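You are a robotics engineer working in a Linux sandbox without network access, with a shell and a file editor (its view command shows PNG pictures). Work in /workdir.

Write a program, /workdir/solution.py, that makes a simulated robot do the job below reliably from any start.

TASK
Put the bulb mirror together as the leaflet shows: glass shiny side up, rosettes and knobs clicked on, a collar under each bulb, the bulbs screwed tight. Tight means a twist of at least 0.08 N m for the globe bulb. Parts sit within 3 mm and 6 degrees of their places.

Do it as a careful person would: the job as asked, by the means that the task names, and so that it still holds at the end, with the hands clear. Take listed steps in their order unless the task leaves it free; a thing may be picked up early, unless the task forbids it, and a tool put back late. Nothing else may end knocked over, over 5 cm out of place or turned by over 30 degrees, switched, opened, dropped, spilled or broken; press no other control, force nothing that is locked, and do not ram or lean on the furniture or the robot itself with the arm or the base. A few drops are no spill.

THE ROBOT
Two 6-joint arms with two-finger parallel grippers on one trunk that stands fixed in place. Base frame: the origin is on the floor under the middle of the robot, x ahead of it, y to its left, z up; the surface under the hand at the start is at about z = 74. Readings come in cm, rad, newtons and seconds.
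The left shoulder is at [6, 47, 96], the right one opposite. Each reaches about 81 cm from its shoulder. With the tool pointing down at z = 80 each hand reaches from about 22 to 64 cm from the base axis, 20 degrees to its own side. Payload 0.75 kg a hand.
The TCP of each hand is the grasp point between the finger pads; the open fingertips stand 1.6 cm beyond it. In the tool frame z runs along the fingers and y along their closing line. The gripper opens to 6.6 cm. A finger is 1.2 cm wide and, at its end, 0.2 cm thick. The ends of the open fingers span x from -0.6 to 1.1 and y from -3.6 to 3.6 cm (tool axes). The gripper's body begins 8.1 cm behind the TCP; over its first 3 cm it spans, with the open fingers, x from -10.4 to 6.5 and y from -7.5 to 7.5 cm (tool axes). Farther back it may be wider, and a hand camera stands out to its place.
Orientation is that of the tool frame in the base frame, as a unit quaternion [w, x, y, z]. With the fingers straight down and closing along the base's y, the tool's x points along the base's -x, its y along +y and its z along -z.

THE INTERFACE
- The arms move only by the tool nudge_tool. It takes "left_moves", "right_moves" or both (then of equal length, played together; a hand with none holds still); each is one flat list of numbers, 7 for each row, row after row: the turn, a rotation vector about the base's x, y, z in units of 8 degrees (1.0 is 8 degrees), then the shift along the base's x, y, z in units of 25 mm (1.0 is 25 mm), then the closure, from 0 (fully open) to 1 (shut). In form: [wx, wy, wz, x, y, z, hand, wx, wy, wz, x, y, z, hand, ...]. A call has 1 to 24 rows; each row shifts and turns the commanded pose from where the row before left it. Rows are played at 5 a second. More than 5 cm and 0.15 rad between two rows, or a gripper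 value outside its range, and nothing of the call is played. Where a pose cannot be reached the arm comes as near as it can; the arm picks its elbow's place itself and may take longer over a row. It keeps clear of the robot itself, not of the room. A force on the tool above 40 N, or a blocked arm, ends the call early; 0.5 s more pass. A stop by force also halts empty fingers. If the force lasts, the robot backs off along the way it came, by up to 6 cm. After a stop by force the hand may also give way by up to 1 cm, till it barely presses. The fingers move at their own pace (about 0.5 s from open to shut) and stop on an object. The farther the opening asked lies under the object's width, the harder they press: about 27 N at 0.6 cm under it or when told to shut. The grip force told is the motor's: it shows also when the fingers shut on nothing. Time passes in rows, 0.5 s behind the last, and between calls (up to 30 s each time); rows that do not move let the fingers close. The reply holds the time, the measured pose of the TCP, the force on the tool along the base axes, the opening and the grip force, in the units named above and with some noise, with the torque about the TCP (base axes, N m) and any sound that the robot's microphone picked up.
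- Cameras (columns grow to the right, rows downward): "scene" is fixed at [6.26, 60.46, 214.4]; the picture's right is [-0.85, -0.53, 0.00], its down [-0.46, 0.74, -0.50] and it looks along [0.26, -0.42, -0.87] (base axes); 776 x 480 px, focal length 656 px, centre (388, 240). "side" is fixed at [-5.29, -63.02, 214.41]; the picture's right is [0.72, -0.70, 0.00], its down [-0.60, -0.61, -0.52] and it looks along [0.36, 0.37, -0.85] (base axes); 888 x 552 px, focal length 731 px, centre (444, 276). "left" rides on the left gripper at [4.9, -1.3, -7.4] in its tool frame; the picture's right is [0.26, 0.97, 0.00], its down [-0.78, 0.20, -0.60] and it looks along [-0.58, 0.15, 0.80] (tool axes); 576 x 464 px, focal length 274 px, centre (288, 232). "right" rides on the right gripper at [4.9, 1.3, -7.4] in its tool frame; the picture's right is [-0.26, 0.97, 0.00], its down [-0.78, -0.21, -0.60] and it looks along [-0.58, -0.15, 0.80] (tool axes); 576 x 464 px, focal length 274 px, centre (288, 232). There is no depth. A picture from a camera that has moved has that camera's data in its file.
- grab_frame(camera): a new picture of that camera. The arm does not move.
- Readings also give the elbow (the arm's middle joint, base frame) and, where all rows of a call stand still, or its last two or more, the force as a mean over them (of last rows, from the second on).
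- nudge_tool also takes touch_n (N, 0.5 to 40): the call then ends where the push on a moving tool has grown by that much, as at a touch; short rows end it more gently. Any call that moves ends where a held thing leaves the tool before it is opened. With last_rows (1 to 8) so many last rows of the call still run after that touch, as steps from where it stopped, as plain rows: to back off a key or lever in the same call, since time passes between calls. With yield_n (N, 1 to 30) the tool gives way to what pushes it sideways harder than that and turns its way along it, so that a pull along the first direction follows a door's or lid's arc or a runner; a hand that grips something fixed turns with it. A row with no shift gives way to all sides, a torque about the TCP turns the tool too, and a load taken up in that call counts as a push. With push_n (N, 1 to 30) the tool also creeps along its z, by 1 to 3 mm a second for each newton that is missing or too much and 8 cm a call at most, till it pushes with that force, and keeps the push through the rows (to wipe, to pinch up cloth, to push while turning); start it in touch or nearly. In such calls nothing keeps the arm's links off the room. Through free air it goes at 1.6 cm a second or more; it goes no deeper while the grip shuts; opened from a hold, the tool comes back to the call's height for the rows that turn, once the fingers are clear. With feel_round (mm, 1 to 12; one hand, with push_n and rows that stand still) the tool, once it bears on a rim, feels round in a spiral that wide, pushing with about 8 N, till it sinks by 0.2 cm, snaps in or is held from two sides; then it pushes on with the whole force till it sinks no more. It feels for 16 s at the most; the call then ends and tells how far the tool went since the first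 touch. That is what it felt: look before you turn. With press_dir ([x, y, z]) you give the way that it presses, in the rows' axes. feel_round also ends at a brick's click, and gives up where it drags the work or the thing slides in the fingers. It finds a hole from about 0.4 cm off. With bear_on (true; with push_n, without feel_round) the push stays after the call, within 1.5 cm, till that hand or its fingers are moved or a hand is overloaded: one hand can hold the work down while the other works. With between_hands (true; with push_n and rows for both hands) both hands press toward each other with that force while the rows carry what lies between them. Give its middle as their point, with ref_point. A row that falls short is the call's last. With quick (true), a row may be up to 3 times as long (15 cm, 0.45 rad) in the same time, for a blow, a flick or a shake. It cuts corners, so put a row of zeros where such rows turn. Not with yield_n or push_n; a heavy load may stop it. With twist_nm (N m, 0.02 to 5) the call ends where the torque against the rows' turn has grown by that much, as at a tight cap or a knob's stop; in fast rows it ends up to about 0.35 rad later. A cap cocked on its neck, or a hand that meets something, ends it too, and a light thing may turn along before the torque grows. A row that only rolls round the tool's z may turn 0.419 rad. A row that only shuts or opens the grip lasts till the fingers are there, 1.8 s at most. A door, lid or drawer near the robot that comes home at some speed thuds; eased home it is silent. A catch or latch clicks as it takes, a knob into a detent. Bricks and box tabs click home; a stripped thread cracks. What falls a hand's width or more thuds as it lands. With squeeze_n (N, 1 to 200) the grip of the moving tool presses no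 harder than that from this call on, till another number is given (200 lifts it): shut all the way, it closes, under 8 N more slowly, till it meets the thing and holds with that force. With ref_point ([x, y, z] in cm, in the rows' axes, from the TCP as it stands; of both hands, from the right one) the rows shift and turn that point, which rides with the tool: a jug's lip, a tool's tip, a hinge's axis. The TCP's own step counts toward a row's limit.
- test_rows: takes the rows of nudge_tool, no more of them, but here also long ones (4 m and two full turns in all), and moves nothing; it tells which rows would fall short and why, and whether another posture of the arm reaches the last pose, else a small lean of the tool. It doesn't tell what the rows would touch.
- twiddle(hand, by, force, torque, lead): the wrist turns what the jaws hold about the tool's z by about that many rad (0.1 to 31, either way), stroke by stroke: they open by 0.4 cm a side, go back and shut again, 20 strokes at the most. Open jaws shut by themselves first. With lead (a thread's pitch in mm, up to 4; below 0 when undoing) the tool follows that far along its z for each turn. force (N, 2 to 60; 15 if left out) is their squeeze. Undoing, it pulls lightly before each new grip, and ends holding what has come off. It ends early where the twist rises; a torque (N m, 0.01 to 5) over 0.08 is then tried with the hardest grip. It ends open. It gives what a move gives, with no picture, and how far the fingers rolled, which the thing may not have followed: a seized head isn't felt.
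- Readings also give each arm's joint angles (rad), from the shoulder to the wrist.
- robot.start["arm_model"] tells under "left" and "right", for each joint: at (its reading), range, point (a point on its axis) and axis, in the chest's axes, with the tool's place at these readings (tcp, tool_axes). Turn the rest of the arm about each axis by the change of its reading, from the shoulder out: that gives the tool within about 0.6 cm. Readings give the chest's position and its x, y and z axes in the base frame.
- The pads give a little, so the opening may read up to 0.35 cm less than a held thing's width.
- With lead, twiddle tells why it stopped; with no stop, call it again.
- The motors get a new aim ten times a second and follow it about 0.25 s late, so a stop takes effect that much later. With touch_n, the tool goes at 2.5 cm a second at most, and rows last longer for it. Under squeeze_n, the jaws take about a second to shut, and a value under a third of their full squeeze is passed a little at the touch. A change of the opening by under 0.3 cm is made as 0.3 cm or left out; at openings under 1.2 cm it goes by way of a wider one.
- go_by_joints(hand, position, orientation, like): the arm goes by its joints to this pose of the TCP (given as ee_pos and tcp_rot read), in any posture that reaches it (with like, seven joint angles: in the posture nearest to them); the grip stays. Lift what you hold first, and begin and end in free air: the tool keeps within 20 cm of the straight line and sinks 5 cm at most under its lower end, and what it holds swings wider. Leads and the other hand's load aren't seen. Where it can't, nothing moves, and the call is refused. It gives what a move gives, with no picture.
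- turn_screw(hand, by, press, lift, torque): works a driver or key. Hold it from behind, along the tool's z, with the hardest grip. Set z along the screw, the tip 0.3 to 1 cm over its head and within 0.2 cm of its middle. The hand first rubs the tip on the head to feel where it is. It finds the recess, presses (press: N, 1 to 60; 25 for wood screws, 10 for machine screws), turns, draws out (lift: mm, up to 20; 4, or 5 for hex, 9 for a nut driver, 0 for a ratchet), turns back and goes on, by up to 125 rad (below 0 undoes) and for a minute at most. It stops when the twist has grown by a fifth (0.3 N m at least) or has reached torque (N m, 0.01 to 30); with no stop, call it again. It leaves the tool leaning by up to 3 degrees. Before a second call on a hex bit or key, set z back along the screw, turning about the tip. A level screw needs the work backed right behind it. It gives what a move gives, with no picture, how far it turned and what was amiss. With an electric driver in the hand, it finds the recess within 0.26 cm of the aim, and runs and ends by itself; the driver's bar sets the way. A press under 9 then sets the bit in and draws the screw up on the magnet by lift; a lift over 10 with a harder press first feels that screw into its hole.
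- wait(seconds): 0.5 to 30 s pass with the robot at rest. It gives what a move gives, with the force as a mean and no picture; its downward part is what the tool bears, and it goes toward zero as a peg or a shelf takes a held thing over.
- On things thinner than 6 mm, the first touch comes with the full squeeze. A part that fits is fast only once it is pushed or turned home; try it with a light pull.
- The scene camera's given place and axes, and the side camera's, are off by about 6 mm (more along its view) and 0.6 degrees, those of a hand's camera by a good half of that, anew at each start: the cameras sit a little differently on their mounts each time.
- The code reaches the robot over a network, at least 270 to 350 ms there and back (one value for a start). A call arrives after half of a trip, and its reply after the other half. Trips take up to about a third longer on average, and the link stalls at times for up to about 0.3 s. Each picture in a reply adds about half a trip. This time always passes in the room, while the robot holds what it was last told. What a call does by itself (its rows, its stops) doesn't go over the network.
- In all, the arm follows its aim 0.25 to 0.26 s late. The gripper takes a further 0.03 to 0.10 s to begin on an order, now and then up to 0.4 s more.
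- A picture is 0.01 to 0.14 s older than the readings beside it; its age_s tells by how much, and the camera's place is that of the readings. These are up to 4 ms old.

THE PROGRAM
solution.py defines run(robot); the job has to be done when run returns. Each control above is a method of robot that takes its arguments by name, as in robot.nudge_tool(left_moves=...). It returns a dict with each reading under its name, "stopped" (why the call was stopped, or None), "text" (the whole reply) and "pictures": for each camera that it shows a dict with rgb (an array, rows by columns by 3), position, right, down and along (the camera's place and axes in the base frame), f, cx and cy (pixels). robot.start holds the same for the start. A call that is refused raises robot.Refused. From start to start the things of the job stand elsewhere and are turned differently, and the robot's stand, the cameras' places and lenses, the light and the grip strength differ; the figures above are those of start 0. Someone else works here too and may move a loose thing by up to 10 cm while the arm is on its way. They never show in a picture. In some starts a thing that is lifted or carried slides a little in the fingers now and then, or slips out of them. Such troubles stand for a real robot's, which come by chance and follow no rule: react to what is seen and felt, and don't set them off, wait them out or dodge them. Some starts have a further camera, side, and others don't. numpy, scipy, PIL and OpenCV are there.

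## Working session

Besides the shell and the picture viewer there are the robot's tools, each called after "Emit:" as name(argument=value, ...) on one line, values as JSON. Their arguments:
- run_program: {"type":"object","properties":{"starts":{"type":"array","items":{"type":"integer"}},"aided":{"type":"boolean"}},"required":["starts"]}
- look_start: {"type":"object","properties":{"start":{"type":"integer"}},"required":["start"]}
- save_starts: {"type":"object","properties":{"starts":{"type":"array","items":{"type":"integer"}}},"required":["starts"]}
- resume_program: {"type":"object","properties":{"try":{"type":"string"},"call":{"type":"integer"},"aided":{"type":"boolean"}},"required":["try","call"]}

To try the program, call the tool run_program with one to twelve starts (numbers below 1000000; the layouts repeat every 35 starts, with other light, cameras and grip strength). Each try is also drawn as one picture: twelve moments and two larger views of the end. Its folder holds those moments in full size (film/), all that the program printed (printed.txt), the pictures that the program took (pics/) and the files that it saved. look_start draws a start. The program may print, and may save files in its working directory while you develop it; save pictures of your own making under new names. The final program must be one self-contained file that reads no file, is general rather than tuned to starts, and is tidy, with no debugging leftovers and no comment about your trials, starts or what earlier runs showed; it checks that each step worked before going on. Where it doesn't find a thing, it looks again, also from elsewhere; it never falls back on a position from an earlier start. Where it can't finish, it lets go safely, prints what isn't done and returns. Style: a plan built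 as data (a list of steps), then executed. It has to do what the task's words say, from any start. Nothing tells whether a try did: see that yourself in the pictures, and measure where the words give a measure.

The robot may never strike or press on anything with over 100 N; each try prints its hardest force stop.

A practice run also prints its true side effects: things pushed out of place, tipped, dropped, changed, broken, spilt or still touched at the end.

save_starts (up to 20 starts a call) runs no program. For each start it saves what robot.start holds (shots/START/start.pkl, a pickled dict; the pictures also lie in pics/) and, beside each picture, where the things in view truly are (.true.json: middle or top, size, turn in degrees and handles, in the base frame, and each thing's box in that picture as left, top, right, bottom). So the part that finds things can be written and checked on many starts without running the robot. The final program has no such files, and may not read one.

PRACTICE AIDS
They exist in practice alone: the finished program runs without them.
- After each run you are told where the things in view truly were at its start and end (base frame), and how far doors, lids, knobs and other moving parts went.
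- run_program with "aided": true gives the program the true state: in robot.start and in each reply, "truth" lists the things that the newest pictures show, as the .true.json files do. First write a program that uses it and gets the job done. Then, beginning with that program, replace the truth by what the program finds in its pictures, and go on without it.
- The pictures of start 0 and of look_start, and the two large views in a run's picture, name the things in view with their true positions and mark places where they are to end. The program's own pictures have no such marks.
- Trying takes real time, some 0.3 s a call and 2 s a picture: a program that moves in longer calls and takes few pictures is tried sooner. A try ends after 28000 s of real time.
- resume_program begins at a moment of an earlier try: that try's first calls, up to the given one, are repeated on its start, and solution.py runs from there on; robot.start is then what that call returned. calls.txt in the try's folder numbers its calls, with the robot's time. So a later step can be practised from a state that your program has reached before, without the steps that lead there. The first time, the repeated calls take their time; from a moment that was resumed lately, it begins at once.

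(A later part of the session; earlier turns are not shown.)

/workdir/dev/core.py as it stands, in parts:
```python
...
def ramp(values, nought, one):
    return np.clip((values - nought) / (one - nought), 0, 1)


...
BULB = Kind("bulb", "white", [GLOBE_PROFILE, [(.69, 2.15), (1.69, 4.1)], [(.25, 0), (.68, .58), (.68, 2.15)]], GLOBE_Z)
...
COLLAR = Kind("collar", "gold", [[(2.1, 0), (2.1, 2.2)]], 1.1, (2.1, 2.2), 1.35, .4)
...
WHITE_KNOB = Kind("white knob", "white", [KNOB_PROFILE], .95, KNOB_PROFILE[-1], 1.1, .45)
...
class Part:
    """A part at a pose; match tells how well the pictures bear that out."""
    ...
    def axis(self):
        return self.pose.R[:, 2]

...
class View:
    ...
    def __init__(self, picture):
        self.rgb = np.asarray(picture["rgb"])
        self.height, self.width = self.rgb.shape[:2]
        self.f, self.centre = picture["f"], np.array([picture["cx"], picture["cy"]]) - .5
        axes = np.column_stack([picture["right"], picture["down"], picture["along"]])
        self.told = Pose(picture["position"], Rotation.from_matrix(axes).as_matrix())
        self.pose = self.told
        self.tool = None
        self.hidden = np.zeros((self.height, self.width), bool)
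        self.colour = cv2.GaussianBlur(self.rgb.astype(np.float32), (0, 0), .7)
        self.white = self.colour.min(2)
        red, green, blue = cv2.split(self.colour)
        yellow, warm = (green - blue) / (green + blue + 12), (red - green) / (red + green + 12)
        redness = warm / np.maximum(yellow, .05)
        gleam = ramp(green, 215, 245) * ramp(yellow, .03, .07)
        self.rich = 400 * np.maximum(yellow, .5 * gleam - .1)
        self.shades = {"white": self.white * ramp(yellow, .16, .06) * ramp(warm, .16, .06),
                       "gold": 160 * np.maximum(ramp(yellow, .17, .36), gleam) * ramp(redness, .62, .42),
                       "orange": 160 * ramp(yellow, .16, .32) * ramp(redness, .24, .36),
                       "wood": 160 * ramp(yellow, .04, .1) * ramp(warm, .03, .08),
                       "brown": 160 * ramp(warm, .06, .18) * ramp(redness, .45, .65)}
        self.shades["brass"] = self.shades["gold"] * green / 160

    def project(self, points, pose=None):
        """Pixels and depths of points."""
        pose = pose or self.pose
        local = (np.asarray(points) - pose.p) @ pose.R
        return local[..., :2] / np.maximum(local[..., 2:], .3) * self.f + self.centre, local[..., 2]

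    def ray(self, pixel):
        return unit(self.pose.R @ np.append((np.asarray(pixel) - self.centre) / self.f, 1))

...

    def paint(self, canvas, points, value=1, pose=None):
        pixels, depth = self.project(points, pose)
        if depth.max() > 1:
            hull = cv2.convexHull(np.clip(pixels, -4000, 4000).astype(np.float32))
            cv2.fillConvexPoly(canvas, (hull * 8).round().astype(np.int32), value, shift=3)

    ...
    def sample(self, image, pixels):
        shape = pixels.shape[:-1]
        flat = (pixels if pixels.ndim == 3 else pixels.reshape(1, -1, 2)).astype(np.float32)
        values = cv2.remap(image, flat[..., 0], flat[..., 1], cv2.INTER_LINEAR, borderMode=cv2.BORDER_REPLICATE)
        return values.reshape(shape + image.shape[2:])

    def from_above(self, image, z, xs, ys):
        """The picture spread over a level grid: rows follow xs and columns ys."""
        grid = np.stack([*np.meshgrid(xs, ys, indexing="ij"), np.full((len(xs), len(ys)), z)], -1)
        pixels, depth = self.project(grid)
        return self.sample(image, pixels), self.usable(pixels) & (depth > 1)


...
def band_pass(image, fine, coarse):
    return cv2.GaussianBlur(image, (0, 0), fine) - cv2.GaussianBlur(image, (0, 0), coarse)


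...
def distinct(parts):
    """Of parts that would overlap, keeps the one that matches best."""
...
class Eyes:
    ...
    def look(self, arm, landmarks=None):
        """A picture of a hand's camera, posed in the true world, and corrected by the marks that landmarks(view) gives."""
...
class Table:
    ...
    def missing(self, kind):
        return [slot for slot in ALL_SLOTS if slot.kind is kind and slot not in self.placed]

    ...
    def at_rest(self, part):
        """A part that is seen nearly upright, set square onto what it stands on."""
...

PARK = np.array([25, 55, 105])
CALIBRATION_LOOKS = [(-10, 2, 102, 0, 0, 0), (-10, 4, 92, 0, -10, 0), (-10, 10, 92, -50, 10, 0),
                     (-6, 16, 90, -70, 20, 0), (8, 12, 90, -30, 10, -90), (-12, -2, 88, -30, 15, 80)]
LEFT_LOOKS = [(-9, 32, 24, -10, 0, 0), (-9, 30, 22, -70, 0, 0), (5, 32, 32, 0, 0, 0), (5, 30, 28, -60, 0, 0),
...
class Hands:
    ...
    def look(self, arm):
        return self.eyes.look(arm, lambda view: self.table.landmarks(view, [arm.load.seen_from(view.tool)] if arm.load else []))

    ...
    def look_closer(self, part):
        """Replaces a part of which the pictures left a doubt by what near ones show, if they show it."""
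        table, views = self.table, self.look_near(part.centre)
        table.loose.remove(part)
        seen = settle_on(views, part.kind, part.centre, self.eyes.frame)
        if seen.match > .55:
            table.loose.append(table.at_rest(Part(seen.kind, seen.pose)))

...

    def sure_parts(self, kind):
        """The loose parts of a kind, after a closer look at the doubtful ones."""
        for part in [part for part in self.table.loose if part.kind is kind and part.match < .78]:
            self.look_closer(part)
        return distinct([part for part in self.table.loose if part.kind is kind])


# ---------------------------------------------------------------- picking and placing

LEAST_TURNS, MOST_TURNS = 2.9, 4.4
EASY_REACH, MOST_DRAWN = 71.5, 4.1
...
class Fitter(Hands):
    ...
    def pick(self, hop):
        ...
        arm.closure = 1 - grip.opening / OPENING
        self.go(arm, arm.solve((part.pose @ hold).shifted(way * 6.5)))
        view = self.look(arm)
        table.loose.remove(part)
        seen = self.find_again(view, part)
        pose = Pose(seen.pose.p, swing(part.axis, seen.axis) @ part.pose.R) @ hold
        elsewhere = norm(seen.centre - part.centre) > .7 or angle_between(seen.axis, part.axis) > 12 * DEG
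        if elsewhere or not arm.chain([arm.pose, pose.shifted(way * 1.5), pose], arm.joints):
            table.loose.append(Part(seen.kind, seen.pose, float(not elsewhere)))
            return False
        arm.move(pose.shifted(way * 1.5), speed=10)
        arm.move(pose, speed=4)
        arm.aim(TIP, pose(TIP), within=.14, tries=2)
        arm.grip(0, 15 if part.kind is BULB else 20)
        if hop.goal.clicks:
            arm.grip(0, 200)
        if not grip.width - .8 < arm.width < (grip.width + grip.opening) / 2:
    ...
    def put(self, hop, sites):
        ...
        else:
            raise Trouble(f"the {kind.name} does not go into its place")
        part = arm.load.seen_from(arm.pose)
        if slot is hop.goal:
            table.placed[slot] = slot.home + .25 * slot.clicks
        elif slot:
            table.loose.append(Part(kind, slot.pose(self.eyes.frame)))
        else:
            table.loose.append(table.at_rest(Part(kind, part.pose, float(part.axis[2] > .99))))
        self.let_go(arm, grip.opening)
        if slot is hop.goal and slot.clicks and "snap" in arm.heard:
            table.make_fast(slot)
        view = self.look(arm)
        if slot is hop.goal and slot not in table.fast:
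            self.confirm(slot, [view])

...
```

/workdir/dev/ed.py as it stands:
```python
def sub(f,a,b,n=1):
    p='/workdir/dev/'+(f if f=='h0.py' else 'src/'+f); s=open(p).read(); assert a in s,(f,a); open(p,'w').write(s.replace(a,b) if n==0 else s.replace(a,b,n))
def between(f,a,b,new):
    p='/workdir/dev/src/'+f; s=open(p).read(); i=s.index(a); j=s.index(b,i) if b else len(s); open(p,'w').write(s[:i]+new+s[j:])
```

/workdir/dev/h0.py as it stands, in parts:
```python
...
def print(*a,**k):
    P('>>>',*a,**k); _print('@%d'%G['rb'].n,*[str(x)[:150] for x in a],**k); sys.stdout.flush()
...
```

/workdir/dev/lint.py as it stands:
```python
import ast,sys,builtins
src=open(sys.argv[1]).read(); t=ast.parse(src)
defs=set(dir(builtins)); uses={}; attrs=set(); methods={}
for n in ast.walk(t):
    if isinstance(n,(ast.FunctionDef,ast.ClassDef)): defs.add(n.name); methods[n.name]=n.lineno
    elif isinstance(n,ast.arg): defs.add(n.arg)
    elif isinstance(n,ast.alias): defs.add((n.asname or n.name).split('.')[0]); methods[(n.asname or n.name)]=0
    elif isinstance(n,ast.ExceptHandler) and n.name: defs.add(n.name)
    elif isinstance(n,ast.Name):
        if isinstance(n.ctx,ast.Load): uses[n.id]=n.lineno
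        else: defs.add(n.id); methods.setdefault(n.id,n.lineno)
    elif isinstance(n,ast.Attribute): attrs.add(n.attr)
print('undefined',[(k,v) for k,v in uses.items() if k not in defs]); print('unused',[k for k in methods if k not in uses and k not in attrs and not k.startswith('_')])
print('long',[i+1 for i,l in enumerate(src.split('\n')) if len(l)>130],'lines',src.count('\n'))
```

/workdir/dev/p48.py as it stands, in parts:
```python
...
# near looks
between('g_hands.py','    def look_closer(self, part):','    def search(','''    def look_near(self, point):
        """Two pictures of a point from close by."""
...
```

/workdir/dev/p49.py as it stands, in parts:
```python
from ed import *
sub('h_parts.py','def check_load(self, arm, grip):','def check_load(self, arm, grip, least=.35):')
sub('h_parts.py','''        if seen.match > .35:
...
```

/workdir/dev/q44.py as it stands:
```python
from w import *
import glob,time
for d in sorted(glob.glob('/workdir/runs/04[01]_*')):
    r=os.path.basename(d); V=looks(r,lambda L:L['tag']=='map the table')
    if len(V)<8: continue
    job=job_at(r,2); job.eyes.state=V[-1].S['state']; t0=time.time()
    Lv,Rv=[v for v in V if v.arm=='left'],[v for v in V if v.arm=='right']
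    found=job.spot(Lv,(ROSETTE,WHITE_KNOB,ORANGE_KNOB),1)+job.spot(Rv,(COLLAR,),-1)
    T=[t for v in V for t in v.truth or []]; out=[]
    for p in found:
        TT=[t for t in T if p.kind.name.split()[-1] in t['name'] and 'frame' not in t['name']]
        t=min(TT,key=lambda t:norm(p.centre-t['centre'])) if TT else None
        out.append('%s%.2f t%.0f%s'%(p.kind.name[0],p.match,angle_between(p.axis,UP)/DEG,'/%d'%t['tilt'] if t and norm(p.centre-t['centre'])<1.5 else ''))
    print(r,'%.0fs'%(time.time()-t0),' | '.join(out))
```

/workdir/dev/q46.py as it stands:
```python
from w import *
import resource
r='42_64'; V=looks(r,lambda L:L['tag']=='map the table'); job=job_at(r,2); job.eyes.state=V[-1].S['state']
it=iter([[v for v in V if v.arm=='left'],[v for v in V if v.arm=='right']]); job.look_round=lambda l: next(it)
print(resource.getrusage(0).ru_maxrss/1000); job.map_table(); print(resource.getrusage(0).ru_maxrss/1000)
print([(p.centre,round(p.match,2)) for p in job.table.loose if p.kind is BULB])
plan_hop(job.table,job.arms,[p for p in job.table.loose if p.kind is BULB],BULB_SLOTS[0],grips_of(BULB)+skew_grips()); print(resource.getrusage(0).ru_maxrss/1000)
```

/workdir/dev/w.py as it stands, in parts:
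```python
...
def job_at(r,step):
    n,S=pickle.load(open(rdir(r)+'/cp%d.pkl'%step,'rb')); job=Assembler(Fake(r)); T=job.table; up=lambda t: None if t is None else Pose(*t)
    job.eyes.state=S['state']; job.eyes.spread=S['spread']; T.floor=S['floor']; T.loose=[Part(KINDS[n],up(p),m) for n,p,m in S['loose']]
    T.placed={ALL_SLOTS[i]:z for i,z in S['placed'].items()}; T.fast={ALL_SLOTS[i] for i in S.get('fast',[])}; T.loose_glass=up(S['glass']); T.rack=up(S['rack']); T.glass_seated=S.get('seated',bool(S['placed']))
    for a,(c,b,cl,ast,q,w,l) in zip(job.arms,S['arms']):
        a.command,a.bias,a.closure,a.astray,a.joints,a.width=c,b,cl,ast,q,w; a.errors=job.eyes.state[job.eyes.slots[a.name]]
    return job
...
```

```bash
cd /workdir/dev; sed -n 135,362p src/c_vision.py; grep -n "\.white\|\.rich\|\.colour\|\.shades" src/[d-j]*.py
```

```text
    if cap:
        profile = np.minimum(profile, profile[:, -1:] + cap)
    fall, steps = profile[:, :-4] - profile[:, 4:], steps[2:-2]
    if fall.ndim == 3:
        fall = np.linalg.norm(fall, axis=2)
    best = (fall * np.exp(-.5 * (steps / reach) ** 2)).argmax(1).clip(1, len(steps) - 2)
    a, b, c = (fall[np.arange(len(best)), best + k] for k in (-1, 0, 1))
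    return steps[best] + .5 * np.clip((a - c) / (2 * (a - 2 * b + c) - 1e-6), -1, 1), b


def pixel_rates(view, camera, points, normals):
    """How far each pixel moves along its normal when its point moves, per cm along the base axes."""
    local = (points - camera.p) @ camera.R
    rates = np.column_stack([normals, -(normals * local[:, :2]).sum(1) / local[:, 2]]) * view.f / local[:, 2:]
    return rates @ camera.R.T


@dataclass
class Fit:
    step: np.ndarray
    information: np.ndarray
    share: float
    count: int


def fit_pose(edges, spread, reaches, step=None, contrast=12.0, pixels_per_reach=1.0):
    """Finds the step (shift and turn) that brings a model onto the edges in pictures.

    edges(step, reach) gives, for points on the model's outline, their rates of moving with the step,
    how far off the edge lies, its strength and perhaps how much it counts in the share of edges that are found.
    spread is the covariance of the step beforehand.
    """
    step = np.zeros(len(spread)) if step is None else step
    prior = np.linalg.inv(spread)
    for reach in reaches:
        rates, offsets, strength, *counts = edges(step, reach)
        strong = strength > contrast
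        if strong.sum() < 8:
            return Fit(step, np.zeros_like(prior), 0.0, 0)
        rates, offsets = rates[strong], offsets[strong]
        change, scale = np.zeros(len(step)), max(.45, reach * pixels_per_reach / 5)
        for width in (3 * scale, 2 * scale, scale, scale, scale):
            weights = 1 / (1 + ((offsets - rates @ change) / width) ** 2) / (1.5 * scale) ** 2
            information = rates.T @ (rates * weights[:, None])
            change = np.linalg.solve(information + prior, rates.T @ (weights * offsets) - prior @ step)
        step = step + change
    good, counts = abs(offsets - rates @ change) < 1.0, counts[0] if counts else np.ones(len(strong))
    return Fit(step, information, counts[strong][good].sum() / counts.sum(), int(good.sum()))


def camera_edges(view, image, camera, model):
    """The edges function for moving a camera; model(camera) gives the outline that it should see."""
    def edges(step, reach):
        moved = camera.moved(step)
        points, pixels, normals = model(moved)
        if not len(points):
            return np.zeros((0, 6)), np.zeros(0), np.zeros(0)
        rates = -pixel_rates(view, moved, points, normals)
        return np.hstack([rates, np.cross(points - moved.p, rates)]), *find_edges(view, image, pixels, normals, reach)
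    return edges


@dataclass
class Marks:
    """Solids and holes in the frame's axes that stand out in one shade of a picture, and how loosely they sit."""
    view: View
    shade: str
    solids: list
    holes: list = ()
    play: float = 0.0

    def outline(self, camera):
        return outline(self.view, camera, self.solids, self.holes)

    def edges(self, camera, step, reach):
        rates, offsets, strength = camera_edges(self.view, self.view.shades[self.shade], camera, self.outline)(step, reach)
        loose = np.hypot(1, self.play * np.linalg.norm(rates[:, :3], axis=1))
        return rates / loose[:, None], offsets / loose, strength


def joined(functions):
    """One edges function out of several."""
    return lambda step, reach: [np.concatenate(column) for column in zip(*(edges(step, reach) for edges in functions))]


def slide_marks(marks, camera, spread):
    """Tries a camera along the three ways in which it is least sure; gives the best step and how fine that is in pixels."""
    outlines = [[column[::2] for column in some.outline(camera)] for some in marks]
    points = np.repeat(np.vstack([points for points, _, _ in outlines]), 2, 0)
    rates = -pixel_rates(marks[0].view, camera, points, np.tile(np.eye(2), (len(points) // 2, 1)))
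    rates, root = np.hstack([rates, np.cross(points - camera.p, rates)]), np.linalg.cholesky(spread)
    _, sizes, ways = np.linalg.svd(rates @ root / np.sqrt(len(points) / 2), full_matrices=False)
    pitch = max(1.5, sizes[0] / 4)
    grids = [np.arange(-count, count + 1) * pitch / size for size in sizes[:3] for count in [int(3.5 * size / pitch)]]
    amounts = np.stack(np.meshgrid(*grids), -1).reshape(-1, 3)
    amounts = amounts[np.linalg.norm(amounts, axis=1) < 3.6]
    steps = amounts @ ways[:3] @ root.T
    shifts, scores = (steps @ rates.T).reshape(len(steps), -1, 2), -.01 * len(points) / 2 * (amounts ** 2).sum(1)
    for some, (_, pixels, normals) in zip(marks, outlines):
        at, shifts = pixels + shifts[:, :len(pixels)], shifts[:, len(pixels):]
        if len(pixels):
            image = cv2.GaussianBlur(some.view.shades[some.shade], (0, 0), pitch / 2)
            inner, outer = (some.view.sample(image, at + normals * out * pitch) for out in (-1, 1))
            scores += np.clip((inner - outer) / 50, -.5, 1).sum(1)
    return steps[scores.argmax()], pitch


def frame_solids():
    """The frame's white sockets, their holes and its seats, in the frame's own axes."""
    sockets = [lathe([(SOCKET_R, PLATE_Z), (SOCKET_R, SOCKET_Z)], at) for at in SOCKETS]
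    holes = [ring(.7, SOCKET_Z - .14, at) for at in SOCKETS]
    whole, wall = (7.3, 10.52), (9.64, 10.52)
    blocks = [box(whole, whole, (PLATE_Z, SEAT_Z)), box(wall, whole, (SEAT_Z, WALL_Z)), box(whole, wall, (SEAT_Z, WALL_Z))]
    seats = [[block * (a, b, 1) + (GLASS_U, 0, 0) for block in blocks] for a, b in CORNERS]
    return sockets, holes, seats


SOCKET_SOLIDS, SOCKET_HOLES, SEAT_SOLIDS = frame_solids()
FRAME_MARKS = [[socket] for socket in SOCKET_SOLIDS] + SEAT_SOLIDS


def band_pass(image, fine, coarse):
    return cv2.GaussianBlur(image, (0, 0), fine) - cv2.GaussianBlur(image, (0, 0), coarse)


def find_frame(view):
    """The likeliest x, y and turn of the frame in a picture, best first, by its pattern of sockets and seats."""
    cell = .3
    xs, ys = np.arange(10, 90, cell), np.arange(-55, 55, cell)
    top, seen = view.from_above(view.white, SEAT_Z, xs, ys)
    spots = cv2.morphologyEx(top, cv2.MORPH_TOPHAT, disc(2.7 / cell))
    spots = (ramp(spots, 15, 70) * seen).astype(np.float32)
    us, vs = np.arange(-16, 16, cell), np.arange(-20, 20, cell)
    grid = np.stack(np.meshgrid(us, vs, indexing="ij"), -1)
    found = []
    for turn in np.arange(-20, 21, 2) * DEG:
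        local = grid @ rot_z(turn)[:2, :2]
        u, v = local[..., 0], abs(local[..., 1])
        marks = (abs(abs(u - GLASS_U) - 8.9) < 1.7) & (abs(v - 8.9) < 1.7)
        for at in SOCKETS[::2]:
            marks |= np.hypot(u - at[0], v - at[1]) < 1.4
        plate = (abs(u) < PLATE_HALF[0] - 1) & (v < PLATE_HALF[1] - 1)
        pattern = cv2.GaussianBlur(((marks - .2) * plate).astype(np.float32), (0, 0), 1.5)
        scores = cv2.matchTemplate(spots, pattern, cv2.TM_CCORR)
        peaks = np.argwhere(scores >= cv2.dilate(scores, np.ones((25, 25))))
        found += [(scores[i, j], np.array([xs[i] - us[0], ys[j] - vs[0], turn])) for i, j in peaks]
    places = []
    for _, place in sorted(found, key=lambda entry: -entry[0]):
        if len(places) < 3 and all(norm(place[:2] - other[:2]) > 4 for other in places):
            places.append(place)
    return places


def catch_frame(view, camera, spread, reach):
    """A first step for a camera (in the frame's axes) whose pose is only roughly known."""
    shades = band_pass(view.white, 1.5, 7) * ~view.hidden
    margin = int(reach) + 40
    shades = np.pad(shades, margin)
    points, choices = [], []
    for solids in FRAME_MARKS:
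        point = np.vstack(solids).mean(0)
        pixel, depth = view.project(point, camera)
        if depth < 5 or not view.usable(pixel):
            continue
        canvas = np.zeros((view.height, view.width), np.float32)
        for solid in solids:
            view.paint(canvas, solid, 1.0, camera)
        x, y = pixel.round().astype(int) + margin
        half = int(min(38, 4 * view.f / depth))
        pattern = band_pass(np.pad(canvas, margin)[y - half:y + half + 1, x - half:x + half + 1], 1.5, 7)
        span = half + int(reach)
        scores = cv2.matchTemplate(shades[y - span:y + span + 1, x - span:x + span + 1], pattern, cv2.TM_CCOEFF_NORMED)
        peaks = np.argwhere((scores >= cv2.dilate(scores, np.ones((9, 9)))) & (scores > .4))
        peaks = sorted(peaks, key=lambda at: -scores[tuple(at)])[:6]
        if peaks:
            points.append(point)
            choices.append(pixel + np.array(peaks)[:, ::-1] - int(reach))
    if len(points) < 3:
        return None
    points, prior = np.array(points), np.linalg.inv(spread)

    def solve(pairs, step):
        at, wanted = points[[i for i, _ in pairs]], np.array([pixel for _, pixel in pairs])
        for _ in range(2):
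            moved = camera.moved(step)
            both, normals = np.repeat(at, 2, 0), np.tile(np.eye(2), (len(at), 1))
            rates = -pixel_rates(view, moved, both, normals)
            rates = np.hstack([rates, np.cross(both - moved.p, rates)]) / 1.5
            miss = (wanted - view.project(at, moved)[0]).ravel() / 1.5
            step = step + np.linalg.solve(rates.T @ rates + prior, rates.T @ miss - prior @ step)
        return step

    def agreeing(step, within):
        pixels = view.project(points, camera.moved(step))[0]
        nearest = [options[np.linalg.norm(options - pixel, axis=1).argmin()] for options, pixel in zip(choices, pixels)]
        return [(i, nearest[i]) for i in range(len(points)) if norm(nearest[i] - pixels[i]) < within]

    best = (0.0, None)
    for i, j in itertools.combinations(range(len(points)), 2):
        if norm(points[i] - points[j]) < 15:
            continue
        for a, b in itertools.product(choices[i][:2], choices[j][:2]):
            step = solve([(i, a), (j, b)], np.zeros(6))
            for within in (9, 5):
                pairs = agreeing(step, within)
                step = solve(pairs, step) if pairs else step
            score = len(agreeing(step, 3.5)) - .05 * step @ prior @ step
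            if score > best[0]:
                best = (score, step)
    return best[1] if best[0] > 2.4 else None


def finger_outline(view, width, camera):
    """The straight edges of the two fingers, in the tool's frame."""
    points, normals = [], []
    for side in (1, -1):
        corners = (FINGER + (0, width / 2, 0)) * (1, side, 1)
        for a, b, count in ((1, 6, 30), (0, 1, 8), (4, 2, 20)):
            along = corners[a] + (corners[b] - corners[a]) * np.linspace(.15, .85, count)[:, None]
            ends = view.project(along[[0, -1]], camera)[0]
            way = unit(ends[1] - ends[0]) * side
            points.append(along)
            normals.append(np.tile([way[1], -way[0]], (count, 1)))
    points = np.vstack(points)
    return points, view.project(points, camera)[0], np.vstack(normals)

src/d_eyes.py:74:        edges = joined([camera_edges(view, view.colour.max(2), start, partial(finger_outline, view, width)) for view, width in views])
src/e_table.py:56:        top, seen = view.from_above(view.shades[shade], z, XS, YS)
```

```bash
cd /workdir/dev; cat > p50.py <<'E'
from ed import *
sub('c_vision.py','''        self.white = self.colour.min(2)
''','')
between('c_vision.py','        self.shades = {"white"','    def project','''        gold = 160 * np.maximum(ramp(yellow, .17, .36), gleam) * ramp(redness, .62, .42)
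        shades = {"white": self.colour.min(2) * ramp(yellow, .16, .06) * ramp(warm, .16, .06),
                  "gold": gold,
                  "brass": gold * green / 160,
                  "orange": 160 * ramp(yellow, .16, .32) * ramp(redness, .24, .36),
                  "wood": 160 * ramp(yellow, .04, .1) * ramp(warm, .03, .08),
                  "brown": 160 * ramp(warm, .06, .18) * ramp(redness, .45, .65)}
        self.shades = {name: cv2.convertScaleAbs(shade) for name, shade in shades.items()}

''')
between('c_vision.py','    def ray(self, pixel):','    def paint','')
sub('c_vision.py','return values.reshape(shape + image.shape[2:])','return values.reshape(shape + image.shape[2:]).astype(np.float32)')
sub('c_vision.py','view.from_above(view.white,','view.from_above(view.colour.min(2),')
sub('c_vision.py','band_pass(view.white,','band_pass(view.colour.min(2),')
E
grep -n "\.ray(" src/*.py; PYTHONPATH=. python3 p50.py; python3 build.py h0; python3 lint.py core.py; python3 q46.py; python3 q44.py | head -3
(while true; do free -m | awk 'NR==2{print strftime("%H:%M:%S"),$3,$7}'; sleep 20; done > /tmp/mem.log 2>&1 &)
```

```text
src/c_vision.py:55:        ray = self.ray(pixel)
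undefined []
unused ['run']
long [1068, 1076, 1087, 1160, 1238, 1456, 1961, 2017, 2285, 2290] lines 2563
222.94
249.944
[(array([ 67.25, -34.78,  76.44]), np.float64(0.87)), (array([ 76.39, -27.94,  76.42]), np.float64(0.84)), (array([ 59.59, -22.07,  80.25]), np.float64(0.83)), (array([ 59.62, -28.66,  80.25]), np.float64(0.79)), (array([ 59.56, -15.49,  80.25]), np.float64(0.72)), (array([ 66.55, -15.45,  80.25]), np.float64(0.67))]
395.34
040_start49 3s r0.98 t1 | r0.97 t0/0 | r0.96 t1 | r0.94 t0/0 | w0.86 t5 | o0.89 t3 | c0.96 t0/0 | c0.93 t15/16 | c0.93 t2/0 | c0.92 t2/0 | c0.88 t1/0 | c0.82 t0/0
040_start53 3s r0.96 t0/0 | r0.96 t0 | r0.95 t1 | r0.92 t1/0 | w0.83 t4 | w0.50 t30 | o0.93 t5 | c0.97 t16/17 | c0.95 t1/0 | c0.94 t1/0 | c0.92 t1/0 | c0.91 t1/0 | c0.85 t15/17
041_start43 3s r0.98 t1/0 | r0.96 t0 | r0.95 t1 | r0.94 t0/0 | w0.94 t2 | o0.89 t2 | c0.97 t18/20 | c0.93 t2/0 | c0.93 t2/0 | c0.91 t1/0 | c0.91 t2/0 | c0.87 t3/0
```

```bash
cd /workdir/dev; cat > p51.py <<'E'
from ed import *
between('g_hands.py','    def sure_parts(self, kind):',None,'''    def sure_parts(self, kind):
        """The loose parts of a kind, no more than are needed; while some are lacking, doubtful ones get a closer look."""
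        needed = len(self.table.missing(kind))
        while True:
            parts = distinct([part for part in self.table.loose if part.kind is kind])[:needed]
            doubtful = [part for part in parts if part.match < SURE]
            if not doubtful:
                return parts
            self.look_closer(doubtful[0])
''')
sub('g_hands.py','table.at_rest(Part(seen.kind, seen.pose)))','table.at_rest(Part(seen.kind, seen.pose, max(seen.match, SURE))))')
sub('g_hands.py','''PARK = np.array([25, 55, 105])
''','''PARK = np.array([25, 55, 105])
SURE, UNSURE = .78, .77
''')
sub('h_parts.py','float(not elsewhere)','UNSURE if elsewhere else 1.0')
sub('h_parts.py','float(part.axis[2] > .99)','1.0 if part.axis[2] > .99 else UNSURE')
E
PYTHONPATH=. python3 p51.py; python3 build.py h0; python3 lint.py core.py; python3 - <<'E'
from w import *
job=job_at('42_64',21); job.look_near=lambda p: []; print([(round(p.match,2)) for p in job.table.loose if p.kind is BULB]); print(len(job.sure_parts(BULB)),len(job.sure_parts(WHITE_KNOB)),len(job.sure_parts(COLLAR)))
E
```

```text
undefined []
unused ['run']
long [1068, 1076, 1087, 1160, 1238, 1456, 1966, 2022, 2290, 2295] lines 2568
[np.float64(0.86), np.float64(0.83), np.float64(0.82), np.float64(0.78), np.float64(0.7), np.float64(0.67)]
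4 1 0
```

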